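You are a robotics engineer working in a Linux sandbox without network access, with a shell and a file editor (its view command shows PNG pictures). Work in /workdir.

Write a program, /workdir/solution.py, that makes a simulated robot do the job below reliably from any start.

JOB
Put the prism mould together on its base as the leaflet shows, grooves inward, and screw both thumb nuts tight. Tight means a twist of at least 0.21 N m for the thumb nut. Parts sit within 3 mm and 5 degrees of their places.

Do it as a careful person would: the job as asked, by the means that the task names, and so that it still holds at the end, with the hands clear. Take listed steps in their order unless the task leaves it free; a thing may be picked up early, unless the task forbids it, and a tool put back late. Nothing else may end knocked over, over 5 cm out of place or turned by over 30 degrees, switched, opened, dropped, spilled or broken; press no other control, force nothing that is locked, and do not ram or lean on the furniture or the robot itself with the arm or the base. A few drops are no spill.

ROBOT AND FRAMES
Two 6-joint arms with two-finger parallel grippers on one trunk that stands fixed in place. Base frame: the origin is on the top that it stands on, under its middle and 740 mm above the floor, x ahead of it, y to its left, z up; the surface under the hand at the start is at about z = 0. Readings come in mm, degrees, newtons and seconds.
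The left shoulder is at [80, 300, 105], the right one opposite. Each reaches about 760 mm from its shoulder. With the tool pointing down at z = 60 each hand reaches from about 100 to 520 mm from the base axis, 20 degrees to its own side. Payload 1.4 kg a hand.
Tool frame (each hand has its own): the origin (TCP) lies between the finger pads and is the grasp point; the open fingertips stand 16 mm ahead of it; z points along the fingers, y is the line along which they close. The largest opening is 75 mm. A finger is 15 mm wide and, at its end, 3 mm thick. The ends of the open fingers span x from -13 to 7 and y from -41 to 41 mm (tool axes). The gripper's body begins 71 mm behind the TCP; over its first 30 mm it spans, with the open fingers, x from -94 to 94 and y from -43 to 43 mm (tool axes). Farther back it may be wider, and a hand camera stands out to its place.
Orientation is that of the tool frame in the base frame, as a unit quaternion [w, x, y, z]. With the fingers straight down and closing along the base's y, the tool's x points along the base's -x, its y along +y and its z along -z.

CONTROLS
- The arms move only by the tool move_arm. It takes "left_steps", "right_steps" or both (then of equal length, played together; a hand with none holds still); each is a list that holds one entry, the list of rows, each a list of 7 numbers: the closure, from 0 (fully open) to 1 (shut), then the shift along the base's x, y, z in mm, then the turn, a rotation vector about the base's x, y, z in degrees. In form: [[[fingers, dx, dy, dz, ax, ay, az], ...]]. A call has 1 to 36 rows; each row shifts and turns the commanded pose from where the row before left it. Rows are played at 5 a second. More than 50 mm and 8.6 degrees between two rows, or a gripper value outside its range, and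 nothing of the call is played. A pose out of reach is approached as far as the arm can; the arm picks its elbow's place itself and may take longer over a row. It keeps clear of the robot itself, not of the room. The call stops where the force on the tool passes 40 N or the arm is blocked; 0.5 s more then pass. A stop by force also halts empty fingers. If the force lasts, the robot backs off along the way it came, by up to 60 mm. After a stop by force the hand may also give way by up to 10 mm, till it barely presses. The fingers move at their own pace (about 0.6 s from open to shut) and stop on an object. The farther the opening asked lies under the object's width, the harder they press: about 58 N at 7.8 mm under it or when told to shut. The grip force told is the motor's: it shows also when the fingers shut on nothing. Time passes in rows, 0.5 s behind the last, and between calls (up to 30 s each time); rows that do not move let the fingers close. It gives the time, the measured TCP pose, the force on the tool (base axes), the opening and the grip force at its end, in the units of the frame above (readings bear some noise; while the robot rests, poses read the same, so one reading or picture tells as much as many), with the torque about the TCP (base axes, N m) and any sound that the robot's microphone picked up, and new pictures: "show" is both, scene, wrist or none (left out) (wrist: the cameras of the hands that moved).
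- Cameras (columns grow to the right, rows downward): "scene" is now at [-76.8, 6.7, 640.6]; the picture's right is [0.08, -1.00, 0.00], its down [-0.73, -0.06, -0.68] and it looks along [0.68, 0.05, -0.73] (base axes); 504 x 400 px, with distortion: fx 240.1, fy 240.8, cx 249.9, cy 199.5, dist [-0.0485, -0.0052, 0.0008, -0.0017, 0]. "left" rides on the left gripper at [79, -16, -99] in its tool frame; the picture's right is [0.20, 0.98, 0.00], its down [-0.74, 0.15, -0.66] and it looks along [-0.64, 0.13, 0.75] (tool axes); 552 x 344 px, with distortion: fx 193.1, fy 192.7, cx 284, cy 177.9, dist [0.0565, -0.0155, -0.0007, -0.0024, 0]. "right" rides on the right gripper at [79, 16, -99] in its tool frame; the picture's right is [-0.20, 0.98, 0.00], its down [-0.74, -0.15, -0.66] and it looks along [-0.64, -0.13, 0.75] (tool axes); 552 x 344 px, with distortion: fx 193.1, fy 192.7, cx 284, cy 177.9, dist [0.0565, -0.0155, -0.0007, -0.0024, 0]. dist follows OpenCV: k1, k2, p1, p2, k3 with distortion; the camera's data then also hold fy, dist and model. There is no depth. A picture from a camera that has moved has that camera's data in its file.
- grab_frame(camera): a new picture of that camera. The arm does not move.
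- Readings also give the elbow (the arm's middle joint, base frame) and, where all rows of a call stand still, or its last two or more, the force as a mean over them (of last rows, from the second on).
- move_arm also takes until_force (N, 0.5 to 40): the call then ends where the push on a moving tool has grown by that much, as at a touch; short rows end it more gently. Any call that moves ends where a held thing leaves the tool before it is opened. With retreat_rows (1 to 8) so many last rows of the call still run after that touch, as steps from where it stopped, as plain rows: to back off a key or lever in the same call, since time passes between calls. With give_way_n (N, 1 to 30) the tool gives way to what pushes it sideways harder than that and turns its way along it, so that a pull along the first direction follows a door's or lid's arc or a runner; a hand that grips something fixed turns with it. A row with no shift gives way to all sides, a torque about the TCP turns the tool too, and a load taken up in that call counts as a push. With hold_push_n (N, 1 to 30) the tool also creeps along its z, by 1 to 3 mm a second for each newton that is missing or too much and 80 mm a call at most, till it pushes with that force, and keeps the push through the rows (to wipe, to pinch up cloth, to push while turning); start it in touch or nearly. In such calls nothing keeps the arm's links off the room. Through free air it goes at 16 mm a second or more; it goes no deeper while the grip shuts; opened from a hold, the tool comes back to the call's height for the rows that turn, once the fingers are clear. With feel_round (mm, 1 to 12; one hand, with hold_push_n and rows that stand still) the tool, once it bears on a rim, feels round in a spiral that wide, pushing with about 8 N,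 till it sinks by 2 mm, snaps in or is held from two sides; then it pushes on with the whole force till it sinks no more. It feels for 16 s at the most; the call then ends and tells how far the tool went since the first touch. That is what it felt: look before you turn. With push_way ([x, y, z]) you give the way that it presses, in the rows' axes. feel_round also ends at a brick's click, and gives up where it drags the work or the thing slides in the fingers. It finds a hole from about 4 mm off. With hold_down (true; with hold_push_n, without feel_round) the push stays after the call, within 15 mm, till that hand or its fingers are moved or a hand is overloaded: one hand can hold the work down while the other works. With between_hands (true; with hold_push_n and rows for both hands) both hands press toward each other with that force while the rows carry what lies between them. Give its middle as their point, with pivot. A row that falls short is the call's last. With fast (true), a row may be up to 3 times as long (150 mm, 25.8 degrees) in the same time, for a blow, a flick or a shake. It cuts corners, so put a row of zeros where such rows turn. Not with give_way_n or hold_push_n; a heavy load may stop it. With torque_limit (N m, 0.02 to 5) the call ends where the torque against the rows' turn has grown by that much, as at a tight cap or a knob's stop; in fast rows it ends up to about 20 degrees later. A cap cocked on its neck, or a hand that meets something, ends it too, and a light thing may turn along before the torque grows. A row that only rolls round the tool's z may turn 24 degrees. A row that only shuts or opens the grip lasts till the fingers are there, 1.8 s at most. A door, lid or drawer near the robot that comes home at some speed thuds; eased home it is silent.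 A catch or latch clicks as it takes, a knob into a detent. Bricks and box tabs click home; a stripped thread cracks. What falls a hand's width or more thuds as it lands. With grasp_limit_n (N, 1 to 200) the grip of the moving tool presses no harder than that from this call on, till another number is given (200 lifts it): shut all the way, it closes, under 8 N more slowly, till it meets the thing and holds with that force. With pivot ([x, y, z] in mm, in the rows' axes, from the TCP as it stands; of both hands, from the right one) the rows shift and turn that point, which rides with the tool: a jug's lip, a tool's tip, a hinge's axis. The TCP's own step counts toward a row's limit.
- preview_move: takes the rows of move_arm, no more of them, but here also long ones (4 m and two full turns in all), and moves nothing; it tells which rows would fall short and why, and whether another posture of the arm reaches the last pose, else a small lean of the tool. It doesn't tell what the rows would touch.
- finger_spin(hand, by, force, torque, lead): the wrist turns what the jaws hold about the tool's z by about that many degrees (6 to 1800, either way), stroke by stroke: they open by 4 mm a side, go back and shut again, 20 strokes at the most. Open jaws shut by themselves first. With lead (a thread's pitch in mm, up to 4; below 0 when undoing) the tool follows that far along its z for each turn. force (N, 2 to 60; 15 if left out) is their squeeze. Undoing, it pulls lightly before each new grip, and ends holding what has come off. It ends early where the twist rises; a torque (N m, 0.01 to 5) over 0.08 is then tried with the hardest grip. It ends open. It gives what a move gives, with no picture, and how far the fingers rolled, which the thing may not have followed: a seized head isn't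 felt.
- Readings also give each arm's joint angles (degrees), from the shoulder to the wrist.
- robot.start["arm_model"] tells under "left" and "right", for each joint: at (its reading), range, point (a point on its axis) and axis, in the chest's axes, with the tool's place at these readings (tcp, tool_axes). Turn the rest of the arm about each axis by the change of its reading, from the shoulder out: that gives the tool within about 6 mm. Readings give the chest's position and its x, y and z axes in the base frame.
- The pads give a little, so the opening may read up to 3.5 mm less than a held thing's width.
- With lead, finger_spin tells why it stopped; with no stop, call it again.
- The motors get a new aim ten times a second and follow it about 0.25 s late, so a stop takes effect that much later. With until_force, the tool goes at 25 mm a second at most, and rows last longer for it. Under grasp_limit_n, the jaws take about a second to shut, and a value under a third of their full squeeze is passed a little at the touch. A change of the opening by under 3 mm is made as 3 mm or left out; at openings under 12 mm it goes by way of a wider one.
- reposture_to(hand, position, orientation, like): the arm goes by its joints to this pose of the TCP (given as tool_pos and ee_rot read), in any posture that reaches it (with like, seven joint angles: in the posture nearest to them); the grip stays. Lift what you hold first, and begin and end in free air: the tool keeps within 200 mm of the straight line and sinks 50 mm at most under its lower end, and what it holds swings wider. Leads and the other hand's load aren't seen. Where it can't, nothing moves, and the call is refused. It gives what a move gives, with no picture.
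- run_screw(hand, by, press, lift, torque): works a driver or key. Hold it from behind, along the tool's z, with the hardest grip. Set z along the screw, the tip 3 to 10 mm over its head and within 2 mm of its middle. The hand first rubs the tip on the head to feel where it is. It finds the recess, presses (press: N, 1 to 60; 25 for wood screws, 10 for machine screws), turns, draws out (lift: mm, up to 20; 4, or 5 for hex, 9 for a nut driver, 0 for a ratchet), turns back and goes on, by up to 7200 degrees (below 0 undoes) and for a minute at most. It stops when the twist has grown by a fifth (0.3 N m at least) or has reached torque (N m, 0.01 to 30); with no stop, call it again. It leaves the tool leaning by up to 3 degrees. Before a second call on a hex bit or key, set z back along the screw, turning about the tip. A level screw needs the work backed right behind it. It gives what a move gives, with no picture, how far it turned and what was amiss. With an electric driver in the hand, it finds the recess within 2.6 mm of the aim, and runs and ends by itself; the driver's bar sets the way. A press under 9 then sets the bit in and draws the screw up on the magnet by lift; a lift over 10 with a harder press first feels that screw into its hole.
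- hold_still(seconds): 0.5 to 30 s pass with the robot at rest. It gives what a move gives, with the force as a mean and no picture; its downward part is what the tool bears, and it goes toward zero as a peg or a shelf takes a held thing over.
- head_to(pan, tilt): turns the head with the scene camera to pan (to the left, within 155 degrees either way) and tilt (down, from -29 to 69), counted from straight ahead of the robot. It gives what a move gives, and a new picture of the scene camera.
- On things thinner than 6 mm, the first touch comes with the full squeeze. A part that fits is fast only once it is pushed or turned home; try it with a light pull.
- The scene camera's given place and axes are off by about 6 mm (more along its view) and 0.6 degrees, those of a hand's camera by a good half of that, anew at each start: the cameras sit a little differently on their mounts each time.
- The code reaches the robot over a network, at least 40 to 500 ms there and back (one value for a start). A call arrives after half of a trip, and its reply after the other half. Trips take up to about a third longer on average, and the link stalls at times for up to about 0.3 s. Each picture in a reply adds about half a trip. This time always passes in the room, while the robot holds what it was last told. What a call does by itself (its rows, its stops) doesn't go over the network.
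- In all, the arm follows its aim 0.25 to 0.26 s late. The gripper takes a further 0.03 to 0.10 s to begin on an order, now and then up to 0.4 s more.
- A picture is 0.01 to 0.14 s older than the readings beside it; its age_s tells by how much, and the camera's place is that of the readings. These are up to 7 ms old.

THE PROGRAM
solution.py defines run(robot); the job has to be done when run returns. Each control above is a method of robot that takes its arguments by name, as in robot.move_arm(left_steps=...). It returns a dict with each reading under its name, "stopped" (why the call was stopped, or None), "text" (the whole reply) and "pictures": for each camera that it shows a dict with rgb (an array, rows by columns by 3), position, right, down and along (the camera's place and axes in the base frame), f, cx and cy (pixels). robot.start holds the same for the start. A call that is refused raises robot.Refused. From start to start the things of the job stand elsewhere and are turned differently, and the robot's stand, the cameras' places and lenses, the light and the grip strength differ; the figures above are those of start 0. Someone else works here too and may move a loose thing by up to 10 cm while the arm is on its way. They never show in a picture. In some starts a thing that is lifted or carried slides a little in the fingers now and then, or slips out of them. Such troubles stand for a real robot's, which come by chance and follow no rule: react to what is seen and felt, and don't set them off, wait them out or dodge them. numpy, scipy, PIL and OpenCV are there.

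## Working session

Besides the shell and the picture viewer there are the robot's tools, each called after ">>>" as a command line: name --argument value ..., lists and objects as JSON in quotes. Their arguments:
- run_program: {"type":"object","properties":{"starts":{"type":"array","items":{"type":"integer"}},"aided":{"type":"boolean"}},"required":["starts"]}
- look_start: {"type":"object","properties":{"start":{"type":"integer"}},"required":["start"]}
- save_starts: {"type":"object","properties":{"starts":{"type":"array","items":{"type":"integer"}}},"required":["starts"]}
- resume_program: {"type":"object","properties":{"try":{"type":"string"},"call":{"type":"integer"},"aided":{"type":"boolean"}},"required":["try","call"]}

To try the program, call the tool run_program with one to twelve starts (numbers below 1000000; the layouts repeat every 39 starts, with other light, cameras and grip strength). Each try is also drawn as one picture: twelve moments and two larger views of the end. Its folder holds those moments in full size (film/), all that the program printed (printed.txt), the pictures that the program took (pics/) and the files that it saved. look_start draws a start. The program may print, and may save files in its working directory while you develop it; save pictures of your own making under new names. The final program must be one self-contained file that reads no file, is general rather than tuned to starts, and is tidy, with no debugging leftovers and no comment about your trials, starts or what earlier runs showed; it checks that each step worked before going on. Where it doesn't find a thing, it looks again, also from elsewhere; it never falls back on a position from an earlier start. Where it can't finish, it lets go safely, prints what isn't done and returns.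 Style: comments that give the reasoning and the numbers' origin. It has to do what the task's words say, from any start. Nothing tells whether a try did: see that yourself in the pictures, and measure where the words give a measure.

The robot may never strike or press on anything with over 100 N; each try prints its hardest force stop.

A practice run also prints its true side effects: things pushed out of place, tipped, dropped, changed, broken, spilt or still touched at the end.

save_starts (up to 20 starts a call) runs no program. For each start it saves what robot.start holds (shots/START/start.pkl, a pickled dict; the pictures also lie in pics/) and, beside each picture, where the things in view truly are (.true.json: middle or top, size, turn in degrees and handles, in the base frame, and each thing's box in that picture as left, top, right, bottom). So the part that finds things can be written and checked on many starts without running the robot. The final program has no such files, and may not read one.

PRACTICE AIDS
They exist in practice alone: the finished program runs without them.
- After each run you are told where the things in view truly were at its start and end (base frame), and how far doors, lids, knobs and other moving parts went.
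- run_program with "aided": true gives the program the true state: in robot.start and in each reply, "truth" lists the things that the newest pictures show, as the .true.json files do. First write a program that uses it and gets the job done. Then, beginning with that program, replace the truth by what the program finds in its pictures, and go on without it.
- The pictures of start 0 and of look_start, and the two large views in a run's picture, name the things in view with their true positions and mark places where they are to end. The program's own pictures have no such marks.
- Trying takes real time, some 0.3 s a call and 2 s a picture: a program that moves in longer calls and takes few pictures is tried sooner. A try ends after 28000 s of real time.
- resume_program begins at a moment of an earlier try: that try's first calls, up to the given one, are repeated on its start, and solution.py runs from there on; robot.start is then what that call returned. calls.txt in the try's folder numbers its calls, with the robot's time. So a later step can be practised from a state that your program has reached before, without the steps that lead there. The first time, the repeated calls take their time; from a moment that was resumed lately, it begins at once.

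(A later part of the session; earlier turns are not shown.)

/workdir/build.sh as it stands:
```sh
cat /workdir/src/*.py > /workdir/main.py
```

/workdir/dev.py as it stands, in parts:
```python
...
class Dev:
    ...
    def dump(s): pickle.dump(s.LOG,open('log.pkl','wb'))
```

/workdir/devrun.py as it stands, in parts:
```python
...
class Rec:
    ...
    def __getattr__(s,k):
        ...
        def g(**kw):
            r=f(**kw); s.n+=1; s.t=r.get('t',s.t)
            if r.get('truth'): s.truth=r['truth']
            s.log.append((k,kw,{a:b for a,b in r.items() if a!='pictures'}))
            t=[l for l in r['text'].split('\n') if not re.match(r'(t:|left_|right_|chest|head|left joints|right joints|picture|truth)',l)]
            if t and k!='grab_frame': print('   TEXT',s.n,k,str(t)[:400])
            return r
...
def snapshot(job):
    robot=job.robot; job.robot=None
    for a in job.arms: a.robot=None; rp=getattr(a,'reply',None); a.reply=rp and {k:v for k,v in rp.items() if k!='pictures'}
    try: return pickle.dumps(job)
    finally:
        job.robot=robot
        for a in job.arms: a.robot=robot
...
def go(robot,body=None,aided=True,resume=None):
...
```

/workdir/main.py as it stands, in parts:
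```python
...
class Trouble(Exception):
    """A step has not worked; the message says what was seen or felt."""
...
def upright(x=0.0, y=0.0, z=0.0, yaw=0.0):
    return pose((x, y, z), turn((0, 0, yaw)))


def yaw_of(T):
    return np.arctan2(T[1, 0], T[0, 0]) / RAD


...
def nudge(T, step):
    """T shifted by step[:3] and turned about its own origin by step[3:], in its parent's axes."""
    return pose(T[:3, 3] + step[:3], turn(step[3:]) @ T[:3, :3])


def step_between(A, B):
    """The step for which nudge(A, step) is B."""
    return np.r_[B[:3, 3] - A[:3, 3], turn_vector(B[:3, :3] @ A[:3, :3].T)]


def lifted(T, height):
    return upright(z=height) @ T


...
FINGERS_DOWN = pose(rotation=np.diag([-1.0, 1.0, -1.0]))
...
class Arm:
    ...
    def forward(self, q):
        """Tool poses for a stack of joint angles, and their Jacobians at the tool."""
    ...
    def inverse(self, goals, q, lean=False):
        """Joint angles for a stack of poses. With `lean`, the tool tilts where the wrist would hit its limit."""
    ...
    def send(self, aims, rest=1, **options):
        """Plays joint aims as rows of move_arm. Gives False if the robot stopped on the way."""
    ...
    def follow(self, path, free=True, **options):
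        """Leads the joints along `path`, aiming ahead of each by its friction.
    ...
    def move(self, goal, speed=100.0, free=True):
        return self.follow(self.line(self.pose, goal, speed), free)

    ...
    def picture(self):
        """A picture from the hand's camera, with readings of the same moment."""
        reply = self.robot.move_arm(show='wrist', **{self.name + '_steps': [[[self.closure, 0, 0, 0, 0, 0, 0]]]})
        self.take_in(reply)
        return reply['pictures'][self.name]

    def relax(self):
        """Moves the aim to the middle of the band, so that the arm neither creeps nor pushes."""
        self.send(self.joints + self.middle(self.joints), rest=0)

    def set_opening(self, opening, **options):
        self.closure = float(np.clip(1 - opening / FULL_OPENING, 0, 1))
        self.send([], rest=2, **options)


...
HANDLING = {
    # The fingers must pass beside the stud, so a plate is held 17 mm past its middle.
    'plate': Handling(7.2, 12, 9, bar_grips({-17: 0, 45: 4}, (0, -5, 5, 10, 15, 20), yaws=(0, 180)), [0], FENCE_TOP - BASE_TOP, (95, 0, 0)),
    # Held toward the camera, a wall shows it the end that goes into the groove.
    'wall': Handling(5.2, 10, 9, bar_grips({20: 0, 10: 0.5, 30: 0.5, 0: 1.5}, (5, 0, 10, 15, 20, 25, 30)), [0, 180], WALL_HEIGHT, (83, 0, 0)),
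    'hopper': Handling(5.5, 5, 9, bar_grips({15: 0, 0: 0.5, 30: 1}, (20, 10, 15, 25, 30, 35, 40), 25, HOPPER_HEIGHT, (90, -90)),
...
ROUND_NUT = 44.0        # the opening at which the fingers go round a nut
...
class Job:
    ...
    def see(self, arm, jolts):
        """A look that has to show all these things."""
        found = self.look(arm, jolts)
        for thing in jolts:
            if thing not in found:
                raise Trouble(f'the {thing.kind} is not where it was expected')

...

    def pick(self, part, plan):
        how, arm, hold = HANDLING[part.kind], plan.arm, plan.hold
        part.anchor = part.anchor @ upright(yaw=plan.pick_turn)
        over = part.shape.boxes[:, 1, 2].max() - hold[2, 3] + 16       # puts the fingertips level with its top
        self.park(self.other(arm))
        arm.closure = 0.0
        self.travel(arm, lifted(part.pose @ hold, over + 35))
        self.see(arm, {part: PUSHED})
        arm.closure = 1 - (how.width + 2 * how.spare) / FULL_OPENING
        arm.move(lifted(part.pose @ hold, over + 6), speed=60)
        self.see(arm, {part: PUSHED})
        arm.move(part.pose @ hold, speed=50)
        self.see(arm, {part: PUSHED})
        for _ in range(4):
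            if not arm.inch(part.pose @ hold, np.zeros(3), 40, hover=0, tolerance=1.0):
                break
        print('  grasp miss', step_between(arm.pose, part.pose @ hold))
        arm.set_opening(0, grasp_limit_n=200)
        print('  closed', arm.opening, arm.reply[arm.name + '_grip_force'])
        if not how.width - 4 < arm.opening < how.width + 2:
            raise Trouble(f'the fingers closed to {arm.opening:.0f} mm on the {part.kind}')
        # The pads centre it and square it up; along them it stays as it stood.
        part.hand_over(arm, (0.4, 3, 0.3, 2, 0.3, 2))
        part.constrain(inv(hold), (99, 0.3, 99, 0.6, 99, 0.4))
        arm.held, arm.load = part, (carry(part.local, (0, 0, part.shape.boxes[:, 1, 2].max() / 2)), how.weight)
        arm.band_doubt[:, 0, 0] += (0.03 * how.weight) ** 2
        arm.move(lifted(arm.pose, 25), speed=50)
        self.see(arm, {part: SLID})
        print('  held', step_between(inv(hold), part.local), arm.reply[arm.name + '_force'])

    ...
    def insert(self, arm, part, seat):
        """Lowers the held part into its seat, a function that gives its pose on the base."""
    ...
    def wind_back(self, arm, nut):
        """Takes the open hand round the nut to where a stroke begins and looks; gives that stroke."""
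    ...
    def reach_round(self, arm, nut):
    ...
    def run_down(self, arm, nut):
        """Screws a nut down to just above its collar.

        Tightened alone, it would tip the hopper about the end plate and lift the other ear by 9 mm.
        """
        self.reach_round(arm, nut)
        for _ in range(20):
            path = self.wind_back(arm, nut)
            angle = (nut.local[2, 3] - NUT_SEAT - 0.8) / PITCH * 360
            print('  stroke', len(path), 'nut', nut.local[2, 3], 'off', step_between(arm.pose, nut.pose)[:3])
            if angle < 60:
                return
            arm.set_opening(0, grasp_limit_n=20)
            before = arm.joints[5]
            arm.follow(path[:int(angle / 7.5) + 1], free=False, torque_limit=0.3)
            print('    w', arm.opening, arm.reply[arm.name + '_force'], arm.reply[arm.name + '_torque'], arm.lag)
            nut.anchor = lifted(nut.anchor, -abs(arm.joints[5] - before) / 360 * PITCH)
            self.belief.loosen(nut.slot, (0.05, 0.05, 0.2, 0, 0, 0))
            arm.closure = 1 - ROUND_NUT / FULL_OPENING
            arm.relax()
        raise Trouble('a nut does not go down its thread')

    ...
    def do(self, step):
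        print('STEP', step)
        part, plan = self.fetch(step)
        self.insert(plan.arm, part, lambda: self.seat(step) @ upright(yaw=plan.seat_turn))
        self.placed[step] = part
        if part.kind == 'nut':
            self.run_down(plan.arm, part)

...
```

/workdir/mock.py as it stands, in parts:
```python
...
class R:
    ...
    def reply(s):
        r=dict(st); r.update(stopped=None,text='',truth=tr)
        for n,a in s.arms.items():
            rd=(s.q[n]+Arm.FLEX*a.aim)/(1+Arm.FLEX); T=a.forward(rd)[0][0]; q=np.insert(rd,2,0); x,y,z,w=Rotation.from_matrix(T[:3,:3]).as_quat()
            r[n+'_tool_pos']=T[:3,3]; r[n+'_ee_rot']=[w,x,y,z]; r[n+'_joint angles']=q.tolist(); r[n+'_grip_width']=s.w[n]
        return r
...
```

View /workdir/v/a.png

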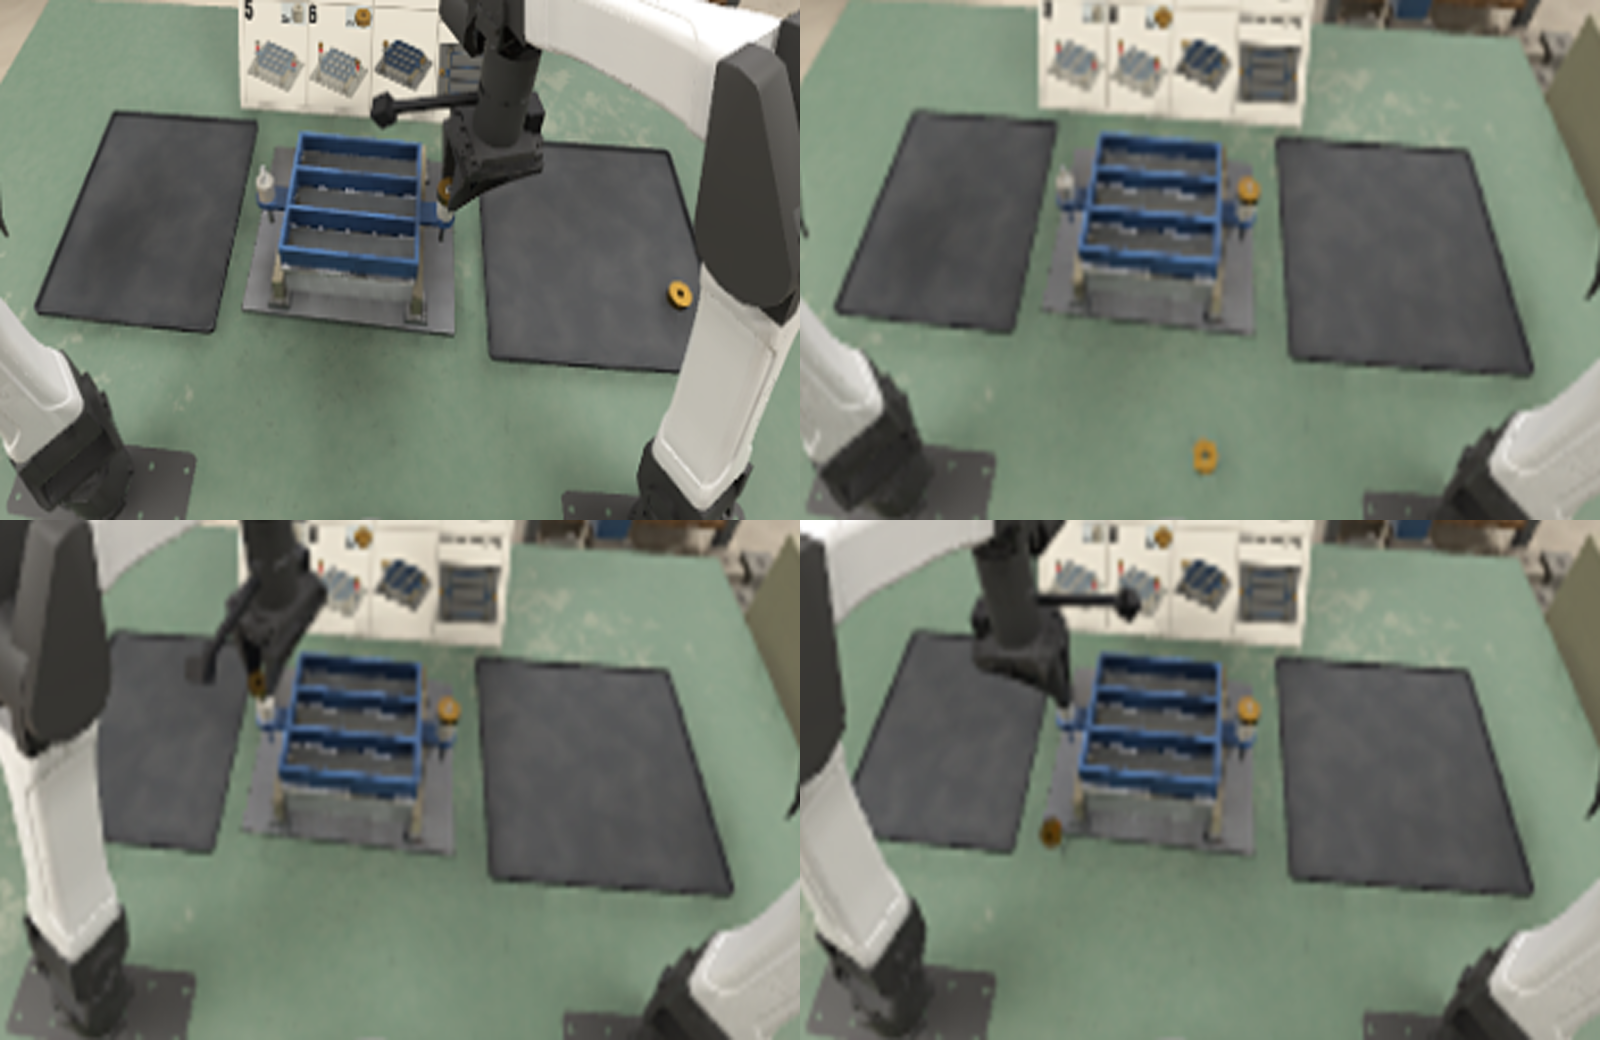

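```bash
cd /workdir; python - <<'E'
p='src/f_job.py'; s=open(p).read()
s=s.replace("            if thing not in found:\n","            if thing not in found or thing.marks > 15 and thing.match < 0.45:\n")
s=s.replace("""            arm.set_opening(0, grasp_limit_n=20)
""","""            self.grasp(arm, nut, 20)
""")
s=s.replace("""        arm.set_opening(0, grasp_limit_n=200)
        print('  closed', arm.opening, arm.reply[arm.name + '_grip_force'])
        if not how.width - 4 < arm.opening < how.width + 2:
            raise Trouble(f'the fingers closed to {arm.opening:.0f} mm on the {part.kind}')
""","""        self.grasp(arm, part)
""")
s=s.replace("""    def pick(self, part, plan):""","""    def grasp(self, arm, part, force=200):
        arm.set_opening(0, grasp_limit_n=force)
        print('  closed', arm.opening, arm.reply[arm.name + '_grip_force'])
        if not -4 < arm.opening - HANDLING[part.kind].width < 2:
            raise Trouble(f'the fingers closed to {arm.opening:.0f} mm on the {part.kind}')

    def pick(self, part, plan):""")
open(p,'w').write(s)
E
sh build.sh
cat > exp.py <<'E'
from main import *
import devrun, pickle
from dv import *
def tr(job,tag=''):
    print('   truth',tag,[(t['name'][-3:],t['centre'][2],t['yaw']) for t in job.robot.truth if t['name'] in('thumb nut','prism mould base','filling hopper')])
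def snap(self,name):
    pickle.dump(dict(job=devrun.snapshot(self),call=self.robot.n),open('looks/step_%s.pkl'%name,'wb')); print('CALL',name,self.robot.n)
def show(self,arm,tag):
    r=arm.reply; n=arm.name; a=r[n+'_torque'][2]
    arm.picture(); r=arm.reply
    print('  ',tag,'Tz %.2f %.2f'%(a,r[n+'_torque'][2]),'F',r[n+'_force'],'w',arm.opening,'lag',arm.lag,'yaw %.1f'%yaw_of(arm.pose),end=''); tr(self)
def tighten(self,arm,nut,steps):
    for k in range(4):
        path=self.wind_back(arm,nut); tr(self)
        self.grasp(arm,nut)
        fine=np.array([np.interp(np.arange(0,len(path)-1,.4),np.arange(len(path)),c) for c in path.T]).T
        done=arm.follow(fine,free=False,torque_limit=0.15)
        show(self,arm,'stroke %s'%done)
        if not done: break
        arm.closure=1-ROUND_NUT/75; arm.relax()
    else: return
    if abs(arm.joints[5])>85:
        arm.closure=1-ROUND_NUT/75; arm.relax(); path=self.wind_back(arm,nut); arm.follow(path[:5]); self.grasp(arm,nut)
    for s in steps:
        T=arm.forward(arm.aim)[0][0]
        arm.send([arm.inverse(nudge(T,np.r_[0,0,0,-s*-T[:3,2]])[None],arm.aim)[0]],rest=1)
        show(self,arm,'step %s'%s)
    arm.closure=1-ROUND_NUT/75; arm.relax(); show(self,arm,'open')
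def body(self):
    for arm in self.arms: arm.clockwise = np.sign(arm.axes[5] @ arm.home_pose[:3, 2])
    arm=self.right
    arm.move(lifted(arm.pose,35),speed=50)
    self.do(('nut',1)); tr(self); snap(self,'b')
    tighten(self,self.left,self.placed['nut',1],[1.5]*5)
    self.left.move(lifted(self.left.pose,35),speed=50)
    self.reach_round(self.right,self.placed['nut',-1]); snap(self,'c')
    tighten(self,self.right,self.placed['nut',-1],[1.5]*7+[-9]+[-1.5]*8)
E
cat > solution.py <<'E'
import sys; sys.path.insert(0,'/workdir')
import devrun, exp
def run(robot): devrun.go(robot,exp.body,resume='/workdir/runs/012_start0/looks/step_x8.pkl')
E
```

```text
(no output)
```

>>> resume_program --try "012_start0" --call 372 --aided true

```text
start 0: the program ran to its end; ended at 1241 s after 170 calls; force stops 0; side effects: none; picture: runs/015_start0/film.png
truly, at the start (base frame, mm): prism mould base middle [336.0, 44.0, 51.0], turned -91.0 degrees; mould wall middle [290.0, 326.0, 24.0], turned -90.0 degrees; mould wall middle [340.0, 334.0, 24.0], turned -90.0 degrees; mould wall middle [390.0, 326.0, 24.0], turned -90.0 degrees; mould wall middle [440.0, 334.0, 24.0], turned -90.0 degrees; grooved end plate middle [240.0, 330.0, 24.0], turned 0.0 degrees; grooved end plate middle [238.0, -280.0, 24.0], turned 0.0 degrees; filling hopper middle [398.0, -280.0, 18.0], turned -90.0 degrees; spacer collar middle [283.0, -180.0, 16.0], turned -90.0 degrees; spacer collar middle [283.0, -245.0, 16.0], turned -90.0 degrees; thumb nut middle [283.0, -315.0, 12.0], turned -90.0 degrees; thumb nut middle [283.0, -380.0, 12.0], turned -90.0 degrees; wall tray middle [345.0, 330.0, 6.0], turned -90.0 degrees; hopper tray middle [345.0, -280.0, 6.0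], turned -90.0 degrees; prism mould leaflet middle [606.0, 36.0, 133.0], turned -90.0 degrees
truly, at the end (base frame, mm): prism mould base middle [336.0, 44.0, 51.0], turned -91.0 degrees; mould wall middle [361.0, 43.0, 30.0], turned 89.0 degrees; mould wall middle [311.0, 45.0, 30.0], turned 89.0 degrees; mould wall middle [411.0, 43.0, 30.0], turned 89.0 degrees; mould wall middle [261.0, 47.0, 30.0], turned 89.0 degrees; grooved end plate middle [338.0, 130.0, 30.0], turned 89.0 degrees; grooved end plate middle [334.0, -42.0, 30.0], turned -91.0 degrees; filling hopper middle [336.0, 45.0, 64.0], turned -91.0 degrees; spacer collar middle [334.0, -74.0, 70.0], turned 174.0 degrees; spacer collar middle [339.0, 162.0, 70.0], turned 40.0 degrees; thumb nut middle [334.0, -74.0, 90.0], turned -67.0 degrees; thumb nut middle [339.0, 162.0, 90.0], turned 179.0 degrees; wall tray middle [345.0, 330.0, 6.0], turned -90.0 degrees; hopper tray middle [345.0, -280.0, 6.0], turned -90.0 degrees; prism mould leaflet middle [606.0, 36.0, 133.0], turned -90.0 degrees
truly, parts that move: chest of test sheets this monday drawer slides from 0 (shut) to 260 (open) mm: 0 at the start, 0 to 0 on the way, 0 at the end; chest of test sheets this tuesday drawer slides from 0 (shut) to 260 (open) mm: 0 at the start, 0 to 0 on the way, 0 at the end
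5 F [-2.5, 0.8, 0.6] w 25.2 lag [-0.08  0.02 -0.3   0.51 -0.36  1.36] yaw -98.1   truth  [('ase', 51.0, -91.0), ('per', 64.0, -91.0), ('nut', 90.0, -76.0), ('nut', 90.0, 179.0)]
   TEXT 527 move_arm ['stops so far: 1']
   TEXT 528 move_arm ['stops so far: 1']
   step -1.5 Tz -0.06 -0.03 F [-0.9, 1.8, 2.1] w 25.2 lag [-0.04  0.12 -0.46  0.59 -0.36  1.48] yaw -96.7   truth  [('ase', 51.0, -91.0), ('per', 64.0, -91.0), ('nut', 90.0, -75.0), ('nut', 90.0, 179.0)]
   TEXT 529 move_arm ['stops so far: 1']
   TEXT 530 move_arm ['stops so far: 1']
   step -1.5 Tz -0.08 -0.04 F [-0.6, 1.8, 1.9] w 25.2 lag [-0.02  0.29 -0.7   0.8  -0.35  1.55] yaw -95.2   truth  [('ase', 51.0, -91.0), ('per', 64.0, -91.0), ('nut', 90.0, -73.0), ('nut', 90.0, 179.0)]
   TEXT 531 move_arm ['stops so far: 1']
   TEXT 532 move_arm ['stops so far: 1']
   step -1.5 Tz -0.05 -0.05 F [-0.3, 1.9, 3.0] w 25.2 lag [-0.07  0.47 -0.94  1.01 -0.35  1.66] yaw -93.9   truth  [('ase', 51.0, -91.0), ('per', 64.0, -91.0), ('nut', 90.0, -72.0), ('nut', 90.0, 179.0)]
   TEXT 533 move_arm ['stops so far: 1']
   TEXT 534 move_arm ['stops so far: 1']
   step -1.5 Tz -0.04 -0.07 F [-0.8, 2.1, 2.2] w 25.2 lag [-0.07  0.63 -1.17  1.18 -0.36  1.91] yaw -92.7   truth  [('ase', 51.0, -91.0), ('per', 64.0, -91.0), ('nut', 90.0, -71.0), ('nut', 90.0, 179.0)]
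   TEXT 535 move_arm ['stops so far: 1']
   TEXT 536 move_arm ['stops so far: 1']
   step -1.5 Tz -0.05 -0.07 F [-0.9, 1.0, 2.7] w 25.2 lag [-0.05  0.87 -1.48  1.45 -0.33  2.11] yaw -91.4   truth  [('ase', 51.0, -91.0), ('per', 64.0, -91.0), ('nut', 90.0, -69.0), ('nut', 90.0, 179.0)]
   TEXT 537 move_arm ['stops so far: 1']
   TEXT 538 move_arm ['stops so far: 1']
   step -1.5 Tz -0.09 -0.05 F [-0.1, 1.2, 3.2] w 25.2 lag [ 0.01  0.47 -0.95  1.03 -0.35  1.31] yaw -88.9   truth  [('ase', 51.0, -91.0), ('per', 64.0, -91.0), ('nut', 90.0, -67.0), ('nut', 90.0, 179.0)]
   TEXT 539 move_arm ['stops so far: 1']
   TEXT 540 move_arm ['stops so far: 1']
   step -1.5 Tz -0.06 -0.06 F [0.9, 2.6, 2.7] w 25.2 lag [-0.07  0.57 -1.1   1.13 -0.33  1.63] yaw -87.9   truth  [('ase', 51.0, -91.0), ('per', 64.0, -91.0), ('nut', 90.0, -66.0), ('nut', 90.0, 179.0)]
   TEXT 541 move_arm ['stops so far: 1']
   TEXT 542 move_arm ['stops so far: 1']
   open Tz 0.03 -0.02 F [-1.6, -1.5, 0.5] w 44.2 lag [ 0.01 -0.74  0.65 -0.32 -0.31 -0.13] yaw -87.3   truth  [('ase', 51.0, -91.0), ('per', 64.0, -91.0), ('nut', 90.0, -67.0), ('nut', 90.0, 179.0)]
real s 908.9309751987457 cpu 35.6922203
```

```bash
cd /workdir; cut -c1-230 runs/015_start0/printed.txt | grep -v "^    \[\|inch\|choose" | head -120
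```

```text
CALL 373 t 840.9
STEP ('nut', 1)
      jolt nut [-2.01 -2.89 -0.   -0.   -0.   -2.12] 23.8 31.1
  grasp miss [-0.13 -0.73 -0.45 -0.29  0.07 -0.31]
  closed 25.2 57.7
  held [-0.1   0.08  0.53  0.16 -0.11  0.01] [-0.2, -0.3, -0.7]
  set down [-6.44  2.27  4.16  0.55  0.82  1.06]
   TEXT 391 move_arm ['stops so far: 1', "stopped in row 34 (left hand): the arm was blocked (arm near the robot's body); the commanded pose is now the measured one"]
STOP left stopped in row 34 (left hand): the arm was blocked (arm near the robot's body); the commanded pose is now the measured one [-0.02, 0.0, 0.02] [85.7, 21.9, 0.0, 87.9, 68.8, 85.4, -2.9]
   TEXT 392 reposture_to ['stops so far: 1']
   TEXT 393 move_arm ['stops so far: 1']
   TEXT 394 move_arm ["left hand out of reach, approached as far as the arm can: row 3 (row 3: the arm would meet the robot's body; short by 11.0 mm and 1.0 degrees)", 'stops so far: 1']
STOP left None [0.03, 0.06, 0.02] [85.5, 22.5, 0.0, 89.0, 66.8, 85.5, -3.0]
   TEXT 395 reposture_to ['stops so far: 1']
   TEXT 396 move_arm ['stops so far: 1']
   TEXT 397 move_arm ['stops so far: 1']
   TEXT 398 move_arm ['stops so far: 1']
   TEXT 399 move_arm ['stops so far: 1']
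  grasp miss [-0.15  0.09 -0.29 -0.36  0.5   0.07]
   TEXT 400 move_arm ['stops so far: 1']
  closed 26.3 58.0
   TEXT 401 move_arm ['stops so far: 1']
   TEXT 402 move_arm ['stops so far: 1']
  held [ 0.09  0.13  0.2   0.22 -0.39  0.  ] [0.2, -2.1, -1.1]
   TEXT 403 move_arm ['stops so far: 1']
   TEXT 404 move_arm ['stops so far: 1']
   TEXT 405 move_arm ['stops so far: 1']
   TEXT 406 move_arm ['stops so far: 1']
  align [-0.9   1.57  6.79  0.17 -0.06  0.41] short [ 0.06  0.34 -0.61  0.19 -0.16 -0.27]
   TEXT 407 move_arm ['stops so far: 1']
   TEXT 408 move_arm ['stops so far: 1']
   TEXT 409 move_arm ['stops so far: 1']
   TEXT 410 move_arm ['stops so far: 1']
  touch [-0.3  -0.2  -1.92  0.65  0.8   1.71]
   TEXT 411 move_arm ['stops so far: 1']
   TEXT 412 move_arm ['stops so far: 1']
  entered [-12.63 -12.63] [ 0.41 -0.16 -0.63  0.11  0.01  0.46] [3.3, -1.3, 0.1]
   TEXT 413 move_arm ['stops so far: 1']
  down [-0.56 -0.56] [ 0.5  -0.39 -0.56 -0.2  -0.62  0.23] [3.8, -1.0, 3.4]
   TEXT 414 move_arm ['stops so far: 1']
   TEXT 415 move_arm ['stops so far: 1']
   TEXT 416 move_arm ['stops so far: 1']
   TEXT 417 move_arm ['stops so far: 1']
  placed [-0.05 -0.08 -0.    0.01  0.01 -0.01] 0.8787762412356849
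   TEXT 418 move_arm ['stops so far: 1']
   TEXT 419 move_arm ['stops so far: 1']
   TEXT 420 move_arm ['stops so far: 1']
   TEXT 421 move_arm ['stops so far: 1']
   TEXT 422 move_arm ['stops so far: 1']
  stroke 32 nut 90.00012609138729 off [-0.47 -0.09 -9.82]
   TEXT 423 move_arm ['stops so far: 1']
  closed 26.0 16.6
   TEXT 424 move_arm ['stops so far: 1']
    w 25.5 [1.4, -1.1, 1.7] [-0.13, -0.08, 0.08] [ 0.15  1.14 -0.77  0.27  0.65  1.35]
   TEXT 425 move_arm ['stops so far: 1']
   TEXT 426 move_arm ['stops so far: 1']
   TEXT 427 move_arm ['stops so far: 1']
   TEXT 428 move_arm ['stops so far: 1']
  stroke 32 nut 89.15314070180555 off [ -0.11  -0.72 -11.66]
   TEXT 429 move_arm ['stops so far: 1']
  closed 26.3 16.0
   TEXT 430 move_arm ['stops so far: 1']
    w 25.5 [0.4, -1.4, 0.0] [-0.16, -0.14, 0.07] [ 0.47  1.04 -0.78  0.14 -0.16  1.72]
   TEXT 431 move_arm ['stops so far: 1']
   TEXT 432 move_arm ['stops so far: 1']
   TEXT 433 move_arm ['stops so far: 1']
  stroke 32 nut 88.31667375905134 off [ -0.29  -0.36 -11.43]
   TEXT 434 move_arm ['stops so far: 1']
  closed 26.5 17.6
   TEXT 435 move_arm ['stops so far: 1']
    w 25.5 [0.1, -2.2, 1.0] [-0.19, -0.11, 0.07] [ 0.43  1.51 -1.08  0.47 -0.62  1.62]
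   TEXT 436 move_arm ['stops so far: 1']
   TEXT 437 move_arm ['stops so far: 1']
   TEXT 438 move_arm ['stops so far: 1']
   TEXT 439 move_arm ['stops so far: 1']
  stroke 32 nut 87.56132933787956 off [ -0.37  -0.64 -13.55]
   TEXT 440 move_arm ['stops so far: 1']
  closed 25.5 16.9
   TEXT 441 move_arm ['stops so far: 1']
    w 25.7 [1.7, -0.9, 1.3] [-0.05, -0.01, 0.06] [ 0.26  1.01 -0.93  0.25  0.55  1.53]
   TEXT 442 move_arm ['stops so far: 1']
   TEXT 443 move_arm ['stops so far: 1']
   TEXT 444 move_arm ['stops so far: 1']
   TEXT 445 move_arm ['stops so far: 1']
  stroke 32 nut 86.75433835254208 off [ -0.53  -1.07 -14.52]
   TEXT 446 move_arm ['stops so far: 1']
  closed 26.3 16.6
   TEXT 447 move_arm ['stops so far: 1']
    w 25.7 [3.0, -0.8, 0.8] [-0.13, 0.02, 0.07] [ 0.28  0.98 -0.94  0.09  1.03  1.68]
   TEXT 448 move_arm ['stops so far: 1']
   TEXT 449 move_arm ['stops so far: 1']
   TEXT 450 move_arm ['stops so far: 1']
  stroke 32 nut 86.09387684617494 off [  0.49  -0.62 -13.92]
   TEXT 451 move_arm ['stops so far: 1']
  closed 26.5 16.6
   TEXT 452 move_arm ['stops so far: 1']
    w 25.7 [1.7, -0.5, 0.7] [-0.13, -0.1, 0.04] [ 0.16  1.3  -1.02  0.27  1.01  1.59]
   TEXT 453 move_arm ['stops so far: 1']
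   TEXT 454 move_arm ['stops so far: 1']
   TEXT 455 move_arm ['stops so far: 1']
  stroke 32 nut 85.2145601719935 off [ -0.79  -0.32 -16.27]
   TEXT 456 move_arm ['stops so far: 1']
  closed 26.3 16.9
   TEXT 457 move_arm ['stops so far: 1']
    w 25.5 [2.3, -0.5, 1.8] [-0.11, -0.11, 0.08] [ 0.26  1.38 -1.59  0.77  1.08  1.76]
   TEXT 458 move_arm ['stops so far: 1']
   TEXT 459 move_arm ['stops so far: 1']
   TEXT 460 move_arm ['stops so far: 1']
  stroke 32 nut 84.38610295203273 off [  0.11  -0.11 -16.38]
   TEXT 461 move_arm ['stops so far: 1']
  closed 26.3 16.8
   TEXT 462 move_arm ['stops so far: 1']
    w 25.5 [1.8, -0.2, 1.9] [-0.05, 0.0, 0.02] [ 0.1   1.07 -1.21  0.49  1.    1.46]
   TEXT 463 move_arm ['stops so far: 1']
   TEXT 464 move_arm ['stops so far: 1']
   TEXT 465 move_arm ['stops so far: 1']
  stroke 32 nut 83.63968260761754 off [ -0.31  -0.51 -17.31]
   TEXT 466 move_arm ['stops so far: 1']
  closed 26.3 16.1
   TEXT 467 move_arm ['stops so far: 1']
```

```bash
cd /workdir; sed -i "s/|picture|truth)'/|picture|truth|stops so far)'/" devrun.py; cut -c1-230 runs/015_start0/printed.txt | grep -v "^    \[\|inch\|choose\|\['stops so far: 1'\]" | sed -n '/CALL b/,$p' | sed "s/('ase', 51.0, -91.0), //; s/'nut', //g; s/   truth  //"
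```

```text
CALL b 470
[('per', 64.0, -91.0), (91.0, -8.0), (90.0, -164.0)]
  closed 25.7 57.9
   TEXT 474 move_arm ['stops so far: 1', 'stopped in row 9 (left hand): the torque grew by the amount asked; the commanded pose is now the measured one']
STOP left stopped in row 9 (left hand): the torque grew by the amount asked; the commanded pose is now the measured one [-0.05, -0.42, -0.05] [17.6, 4.9, 0.0, 104.5, 67.0, 86.6, 89.8]
   stroke False Tz 0.05 -0.01 F [0.4, -1.4, 0.0] w 25.2 lag [ 0.17  0.2  -0.2   0.12  0.19  0.4 ] yaw -106.6[('per', 64.0, -91.0), (91.0, -8.0), (90.0, -175.0)]
  closed 26.5 58.1
   step 1.5 Tz 0.04 0.05 F [0.8, 0.0, 0.4] w 26.5 lag [ 0.05 -0.38  0.62 -0.11  0.03  1.4 ] yaw -120.0[('per', 64.0, -91.0), (91.0, -8.0), (90.0, -175.0)]
   step 1.5 Tz 0.06 0.05 F [-0.4, -0.8, 0.3] w 26.5 lag [-0.03 -0.55  0.86 -0.34 -0.05  1.42] yaw -121.4[('per', 64.0, -91.0), (91.0, -8.0), (90.0, -177.0)]
   step 1.5 Tz 0.05 0.05 F [-0.9, -0.4, 0.4] w 26.3 lag [-0.06 -0.7   1.08 -0.49 -0.07  1.63] yaw -122.6[('per', 64.0, -91.0), (91.0, -8.0), (90.0, -178.0)]
   step 1.5 Tz 0.06 0.06 F [-0.8, -1.3, 0.8] w 26.3 lag [-0.13 -0.92  1.33 -0.78 -0.15  1.56] yaw -124.1[('per', 64.0, -91.0), (91.0, -8.0), (90.0, 180.0)]
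   step 1.5 Tz 0.06 0.07 F [-0.8, -0.9, -0.3] w 26.3 lag [-0.04 -0.85  1.31 -0.72 -0.09  1.42] yaw -125.9[('per', 64.0, -91.0), (91.0, -8.0), (90.0, 178.0)]
   open Tz -0.02 -0.01 F [-0.3, 0.8, -0.4] w 44.2 lag [-0.05  0.03  0.22 -0.08  0.04 -0.39] yaw -126.3[('per', 64.0, -91.0), (91.0, -8.0), (90.0, 179.0)]
CALL c 500
[('per', 64.0, -91.0), (91.0, -8.0), (90.0, 179.0)]
  closed 26.3 57.8
   TEXT 506 move_arm ['stops so far: 1', 'stopped in row 27 (right hand): the torque grew by the amount asked; the commanded pose is now the measured one']
STOP right stopped in row 27 (right hand): the torque grew by the amount asked; the commanded pose is now the measured one [-0.17, 0.0, -0.07] [44.0, 25.8, 0.0, 78.2, 75.8, 90.1, -39.8]
   stroke False Tz -0.02 -0.02 F [-1.6, -1.4, -0.3] w 25.2 lag [ 0.02 -0.7   0.68 -0.3  -0.3   0.38] yaw -96.9[('per', 64.0, -91.0), (90.0, -75.0), (90.0, 179.0)]
   step 1.5 Tz 0.08 0.06 F [-2.3, -1.7, 0.1] w 25.2 lag [ 0.12 -0.88  0.95 -0.38 -0.24 -0.87] yaw -96.8[('per', 64.0, -91.0), (90.0, -75.0), (90.0, 179.0)]
   step 1.5 Tz 0.07 0.07 F [-1.7, -1.2, 0.2] w 25.2 lag [ 0.17 -0.93  1.03 -0.33 -0.24 -1.08] yaw -98.0[('per', 64.0, -91.0), (90.0, -76.0), (90.0, 179.0)]
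   step 1.5 Tz 0.02 0.05 F [-0.7, -1.4, -0.5] w 25.2 lag [ 0.21 -1.02  1.16 -0.43 -0.16 -1.32] yaw -99.2[('per', 64.0, -91.0), (90.0, -77.0), (90.0, 179.0)]
   step 1.5 Tz 0.08 0.06 F [-2.0, -3.0, 0.1] w 25.2 lag [ 0.22 -1.03  1.16 -0.47 -0.15 -1.  ] yaw -101.1[('per', 64.0, -91.0), (90.0, -79.0), (90.0, 179.0)]
   step 1.5 Tz 0.04 0.07 F [-0.3, -1.2, 0.5] w 25.2 lag [ 0.24 -1.15  1.36 -0.64 -0.14 -1.45] yaw -102.0[('per', 64.0, -91.0), (90.0, -80.0), (90.0, 179.0)]
   step 1.5 Tz 0.07 0.06 F [-1.6, -2.9, 0.5] w 25.2 lag [ 0.27 -1.09  1.28 -0.57 -0.14 -1.12] yaw -103.9[('per', 64.0, -91.0), (90.0, -82.0), (90.0, 179.0)]
   step 1.5 Tz 0.07 0.07 F [-2.3, -4.3, -0.2] w 25.2 lag [ 0.32 -1.15  1.37 -0.63 -0.09 -1.09] yaw -105.3[('per', 64.0, -91.0), (90.0, -83.0), (90.0, 179.0)]
   step -9 Tz -0.07 -0.07 F [-2.9, -0.5, -0.1] w 25.2 lag [ 0.02 -0.17 -0.03  0.23 -0.25  1.49] yaw -99.6[('per', 64.0, -91.0), (90.0, -78.0), (90.0, 179.0)]
   step -1.5 Tz -0.04 -0.05 F [-2.5, 0.8, 0.6] w 25.2 lag [-0.08  0.02 -0.3   0.51 -0.36  1.36] yaw -98.1[('per', 64.0, -91.0), (90.0, -76.0), (90.0, 179.0)]
   step -1.5 Tz -0.06 -0.03 F [-0.9, 1.8, 2.1] w 25.2 lag [-0.04  0.12 -0.46  0.59 -0.36  1.48] yaw -96.7[('per', 64.0, -91.0), (90.0, -75.0), (90.0, 179.0)]
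   step -1.5 Tz -0.08 -0.04 F [-0.6, 1.8, 1.9] w 25.2 lag [-0.02  0.29 -0.7   0.8  -0.35  1.55] yaw -95.2[('per', 64.0, -91.0), (90.0, -73.0), (90.0, 179.0)]
   step -1.5 Tz -0.05 -0.05 F [-0.3, 1.9, 3.0] w 25.2 lag [-0.07  0.47 -0.94  1.01 -0.35  1.66] yaw -93.9[('per', 64.0, -91.0), (90.0, -72.0), (90.0, 179.0)]
   step -1.5 Tz -0.04 -0.07 F [-0.8, 2.1, 2.2] w 25.2 lag [-0.07  0.63 -1.17  1.18 -0.36  1.91] yaw -92.7[('per', 64.0, -91.0), (90.0, -71.0), (90.0, 179.0)]
   step -1.5 Tz -0.05 -0.07 F [-0.9, 1.0, 2.7] w 25.2 lag [-0.05  0.87 -1.48  1.45 -0.33  2.11] yaw -91.4[('per', 64.0, -91.0), (90.0, -69.0), (90.0, 179.0)]
   step -1.5 Tz -0.09 -0.05 F [-0.1, 1.2, 3.2] w 25.2 lag [ 0.01  0.47 -0.95  1.03 -0.35  1.31] yaw -88.9[('per', 64.0, -91.0), (90.0, -67.0), (90.0, 179.0)]
   step -1.5 Tz -0.06 -0.06 F [0.9, 2.6, 2.7] w 25.2 lag [-0.07  0.57 -1.1   1.13 -0.33  1.63] yaw -87.9[('per', 64.0, -91.0), (90.0, -66.0), (90.0, 179.0)]
   open Tz 0.03 -0.02 F [-1.6, -1.5, 0.5] w 44.2 lag [ 0.01 -0.74  0.65 -0.32 -0.31 -0.13] yaw -87.3[('per', 64.0, -91.0), (90.0, -67.0), (90.0, 179.0)]
real s 908.9309751987457 cpu 35.6922203
```

```bash
cd /workdir; python - <<'E'
p='exp.py'; s=open(p).read()
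s=s[:s.index('def body')].replace("torque_limit=0.15","torque_limit=0.3").replace("for k in range(4)","for k in range(5)")
s=s.replace("""    if abs(arm.joints[5])>85:""","""    if arm.clockwise*arm.joints[5]>85:""")
s+='''
def probe(self,arm):
    T0=arm.forward(arm.aim)[0][0]
    for x in (105,120,135,150):
      for y in (-30,-80):
        out=[]
        for yaw in range(0,360,30):
            G=upright(x,y,20,yaw)@FINGERS_DOWN
            q=arm.inverse(G[None],arm.aim)[0]; q[5]=(q[5]+180)%360-180
            if abs(q[5])>112: continue
            Ts=[T0,*arm.forward(np.linspace(arm.aim,arm.inverse(lifted(G,100)[None],q)[0],12)[1:])[0],G]
            r=self.robot._r.preview_move(**{arm.name+'_steps':[[[0.4,*step_between(a,b).tolist()] for a,b in zip(Ts,Ts[1:])]]})
            out.append((yaw,int(q[5]),'body' if 'body' in r['text'] else 'short' if 'short' in r['text'] else 'ok'))
        print(arm.name,x,y,out)
    print(r['text'])
def body(self):
    tighten(self,self.right,self.placed['nut',-1],[1.5]*6)
    self.right.move(lifted(self.right.pose,35),speed=50)
    self.reach_round(self.left,self.placed['nut',1]); snap(self,'d')
    tighten(self,self.left,self.placed['nut',1],[1.5]*8+[-6]+[-1.5]*8)
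    self.left.move(lifted(self.left.pose,35),speed=50)
    probe(self,self.left)
'''
open(p,'w').write(s)
E
cat > solution.py <<'E'
import sys; sys.path.insert(0,'/workdir')
import devrun, exp
def run(robot): devrun.go(robot,exp.body,resume='/workdir/runs/015_start0/looks/step_c.pkl')
E
```

```text
(no output)
```

>>> resume_program --try "015_start0" --call 500 --aided true

```text
start 0: the program ran to its end; ended at 1345 s after 46 calls; force stops 0; side effects: none; picture: runs/016_start0/film.png
truly, at the start (base frame, mm): prism mould base middle [336.0, 44.0, 51.0], turned -91.0 degrees; mould wall middle [290.0, 326.0, 24.0], turned -90.0 degrees; mould wall middle [340.0, 334.0, 24.0], turned -90.0 degrees; mould wall middle [390.0, 326.0, 24.0], turned -90.0 degrees; mould wall middle [440.0, 334.0, 24.0], turned -90.0 degrees; grooved end plate middle [240.0, 330.0, 24.0], turned 0.0 degrees; grooved end plate middle [238.0, -280.0, 24.0], turned 0.0 degrees; filling hopper middle [398.0, -280.0, 18.0], turned -90.0 degrees; spacer collar middle [283.0, -180.0, 16.0], turned -90.0 degrees; spacer collar middle [283.0, -245.0, 16.0], turned -90.0 degrees; thumb nut middle [283.0, -315.0, 12.0], turned -90.0 degrees; thumb nut middle [283.0, -380.0, 12.0], turned -90.0 degrees; wall tray middle [345.0, 330.0, 6.0], turned -90.0 degrees; hopper tray middle [345.0, -280.0, 6.0], turned -90.0 degrees; prism mould leaflet middle [606.0, 36.0, 133.0], turned -90.0 degrees
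truly, at the end (base frame, mm): prism mould base middle [336.0, 44.0, 51.0], turned -91.0 degrees; mould wall middle [361.0, 43.0, 30.0], turned 89.0 degrees; mould wall middle [311.0, 45.0, 30.0], turned 89.0 degrees; mould wall middle [411.0, 43.0, 30.0], turned 89.0 degrees; mould wall middle [261.0, 47.0, 30.0], turned 89.0 degrees; grooved end plate middle [338.0, 130.0, 30.0], turned 89.0 degrees; grooved end plate middle [334.0, -42.0, 30.0], turned -91.0 degrees; filling hopper middle [337.0, 43.0, 73.0], turned -91.0 degrees; spacer collar middle [334.0, -75.0, 68.0], turned 170.0 degrees; spacer collar middle [339.0, 162.0, 90.0], turned 39.0 degrees; thumb nut middle [334.0, -74.0, 88.0], turned 104.0 degrees; thumb nut middle [288.0, 202.0, 15.0], turned -14.0 degrees; wall tray middle [345.0, 330.0, 6.0], turned -90.0 degrees; hopper tray middle [345.0, -280.0, 6.0], turned -90.0 degrees; prism mould leaflet middle [606.0, 36.0, 133.0], turned -90.0 degrees; chest of test sheets this monday drawer middle [375.0, -766.0, 24.0], slid to 0.0 (shut 0.0, open 260.0)
truly, parts that move: chest of test sheets this monday drawer slides from 0 (shut) to 260 (open) mm: 0 at the start, 0 to 0 on the way, 0 at the end; chest of test sheets this tuesday drawer slides from 0 (shut) to 260 (open) mm: 0 at the start, 0 to 0 on the way, 0 at the end
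9, 0.5] w 25.2 lag [ 0.08 -0.59  1.37 -0.95  0.26  0.65] yaw 170.0   truth  [('ase', 51.0, -91.0), ('per', 73.0, -91.0), ('nut', 88.0, 104.0), ('nut', 15.0, -14.0)]
   step 1.5 Tz 0.11 0.16 F [-1.7, 0.0, -0.1] w 25.2 lag [ 0.26 -0.39  1.07 -0.9   0.3  -0.59] yaw 170.1   truth  [('ase', 51.0, -91.0), ('per', 73.0, -91.0), ('nut', 88.0, 104.0), ('nut', 15.0, -14.0)]
   step 1.5 Tz 0.35 0.31 F [-1.5, -0.8, -0.2] w 25.2 lag [ 0.29 -0.2   0.79 -0.75  0.3  -1.85] yaw 170.0   truth  [('ase', 51.0, -91.0), ('per', 73.0, -91.0), ('nut', 88.0, 104.0), ('nut', 15.0, -14.0)]
   step 1.5 Tz 0.47 0.41 F [-2.1, -1.1, 0.3] w 25.2 lag [ 0.42  0.02  0.47 -0.65  0.3  -3.18] yaw 170.2   truth  [('ase', 51.0, -91.0), ('per', 73.0, -91.0), ('nut', 88.0, 104.0), ('nut', 15.0, -14.0)]
   step 1.5 Tz 0.62 0.62 F [-1.8, -1.0, 1.0] w 25.2 lag [ 0.51  0.23  0.17 -0.56  0.28 -4.46] yaw 170.2   truth  [('ase', 51.0, -91.0), ('per', 73.0, -91.0), ('nut', 88.0, 104.0), ('nut', 15.0, -14.0)]
   step 1.5 Tz 0.78 0.74 F [-0.4, -2.0, 1.3] w 25.2 lag [ 0.58  0.42 -0.1  -0.45  0.3  -5.33] yaw 169.8   truth  [('ase', 51.0, -91.0), ('per', 73.0, -91.0), ('nut', 88.0, 104.0), ('nut', 15.0, -14.0)]
   step 1.5 Tz 0.89 0.89 F [0.5, -0.3, -0.2] w 25.2 lag [ 0.67  0.61 -0.4  -0.26  0.35 -5.93] yaw 169.1   truth  [('ase', 51.0, -91.0), ('per', 73.0, -91.0), ('nut', 88.0, 104.0), ('nut', 15.0, -14.0)]
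   open Tz -0.03 0.00 F [-2.7, -2.9, -0.7] w 44.2 lag [-0.04 -0.61  0.92 -0.43  0.27  0.85] yaw 168.8   truth  [('ase', 51.0, -91.0), ('per', 73.0, -91.0), ('nut', 88.0, 104.0), ('nut', 15.0, -14.0)]
      jolt base [ 1.62  2.73 -0.   -0.    0.   -0.19] 119.8 158.7
    [3 c546 t1345 l] [ 0.5  0.5 -0.2  0.6 -0.5 -0. ] | b105:0.76 p121:0.65 w17:0.33 w47:0.85 w53:0.63 w31:0.64 h349:0.35 c23:0.25 n55:0.43
Traceback (most recent call last):
  File "/workdir/devrun.py", line 59, in go
    JOB[0]=job; (body or Job.assemble)(job)
                ~~~~~~~~~~~~~~~~~~~~~~^^^^^
  File "/workdir/exp.py", line 47, in body
    self.reach_round(self.left,self.placed['nut',1]); snap(self,'d')
    ~~~~~~~~~~~~~~~~^^^^^^^^^^^^^^^^^^^^^^^^^^^^^^^^
  File "/workdir/main.py", line 1164, in reach_round
    self.see(arm, {self.base: PUSHED, nut: (0, 0, 3, 0, 0, 0)})
    ~~~~~~~~^^^^^^^^^^^^^^^^^^^^^^^^^^^^^^^^^^^^^^^^^^^^^^^^^^^
  File "/workdir/main.py", line 954, in see
    raise Trouble(f'the {thing.kind} is not where it was expected')
main.Trouble: the nut is not where it was expected
real s 337.3127453327179 cpu 7.001428696
```

```bash
cd /workdir; cut -c1-250 runs/016_start0/printed.txt | grep -v "^    \[\|inch\|choose\|TEXT" | sed "s/('ase', 51.0, -91.0), //; s/'nut', //g; s/   truth  //"; grep TEXT runs/016_start0/printed.txt | cut -c1-200
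```

```text
[('per', 64.0, -91.0), (91.0, -8.0), (15.0, -14.0)]
  closed 26.3 57.7
   stroke True Tz 0.07 0.10 F [2.9, 0.2, 1.1] w 25.2 lag [-0.05  0.76 -0.45  0.87 -0.14 -0.44] yaw 106.8[('per', 65.0, -91.0), (90.0, 129.0), (15.0, -14.0)]
[('per', 65.0, -91.0), (90.0, 129.0), (15.0, -14.0)]
  closed 25.7 57.9
   stroke True Tz 0.11 0.10 F [0.7, 0.7, 1.1] w 25.2 lag [-0.13  1.17 -0.41  0.65 -0.08 -1.49] yaw 107.8[('per', 70.0, -91.0), (89.0, -95.0), (15.0, -14.0)]
[('per', 69.0, -91.0), (89.0, -95.0), (15.0, -14.0)]
  closed 25.2 57.9
STOP right stopped in row 24 (right hand): the torque grew by the amount asked; the commanded pose is now the measured one [-0.21, 0.03, 0.0] [34.4, 25.5, 0.0, 79.0, 75.8, 89.1, 43.8]
   stroke False Tz 0.00 -0.03 F [-4.3, -0.9, 0.5] w 25.2 lag [ 0.08 -0.59  1.37 -0.95  0.26  0.65] yaw 170.0[('per', 73.0, -91.0), (88.0, 104.0), (15.0, -14.0)]
   step 1.5 Tz 0.11 0.16 F [-1.7, 0.0, -0.1] w 25.2 lag [ 0.26 -0.39  1.07 -0.9   0.3  -0.59] yaw 170.1[('per', 73.0, -91.0), (88.0, 104.0), (15.0, -14.0)]
   step 1.5 Tz 0.35 0.31 F [-1.5, -0.8, -0.2] w 25.2 lag [ 0.29 -0.2   0.79 -0.75  0.3  -1.85] yaw 170.0[('per', 73.0, -91.0), (88.0, 104.0), (15.0, -14.0)]
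   step 1.5 Tz 0.47 0.41 F [-2.1, -1.1, 0.3] w 25.2 lag [ 0.42  0.02  0.47 -0.65  0.3  -3.18] yaw 170.2[('per', 73.0, -91.0), (88.0, 104.0), (15.0, -14.0)]
   step 1.5 Tz 0.62 0.62 F [-1.8, -1.0, 1.0] w 25.2 lag [ 0.51  0.23  0.17 -0.56  0.28 -4.46] yaw 170.2[('per', 73.0, -91.0), (88.0, 104.0), (15.0, -14.0)]
   step 1.5 Tz 0.78 0.74 F [-0.4, -2.0, 1.3] w 25.2 lag [ 0.58  0.42 -0.1  -0.45  0.3  -5.33] yaw 169.8[('per', 73.0, -91.0), (88.0, 104.0), (15.0, -14.0)]
   step 1.5 Tz 0.89 0.89 F [0.5, -0.3, -0.2] w 25.2 lag [ 0.67  0.61 -0.4  -0.26  0.35 -5.93] yaw 169.1[('per', 73.0, -91.0), (88.0, 104.0), (15.0, -14.0)]
   open Tz -0.03 0.00 F [-2.7, -2.9, -0.7] w 44.2 lag [-0.04 -0.61  0.92 -0.43  0.27  0.85] yaw 168.8[('per', 73.0, -91.0), (88.0, 104.0), (15.0, -14.0)]
      jolt base [ 1.62  2.73 -0.   -0.    0.   -0.19] 119.8 158.7
Traceback (most recent call last):
  File "/workdir/devrun.py", line 59, in go
    JOB[0]=job; (body or Job.assemble)(job)
                ~~~~~~~~~~~~~~~~~~~~~~^^^^^
  File "/workdir/exp.py", line 47, in body
    self.reach_round(self.left,self.placed['nut',1]); snap(self,'d')
    ~~~~~~~~~~~~~~~~^^^^^^^^^^^^^^^^^^^^^^^^^^^^^^^^
  File "/workdir/main.py", line 1164, in reach_round
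    self.see(arm, {self.base: PUSHED, nut: (0, 0, 3, 0, 0, 0)})
    ~~~~~~~~^^^^^^^^^^^^^^^^^^^^^^^^^^^^^^^^^^^^^^^^^^^^^^^^^^^
  File "/workdir/main.py", line 954, in see
    raise Trouble(f'the {thing.kind} is not where it was expected')
main.Trouble: the nut is not where it was expected
real s 337.3127453327179 cpu 7.001428696
   TEXT 526 move_arm ['stopped in row 24 (right hand): the torque grew by the amount asked; the commanded pose is now the measured one']
```

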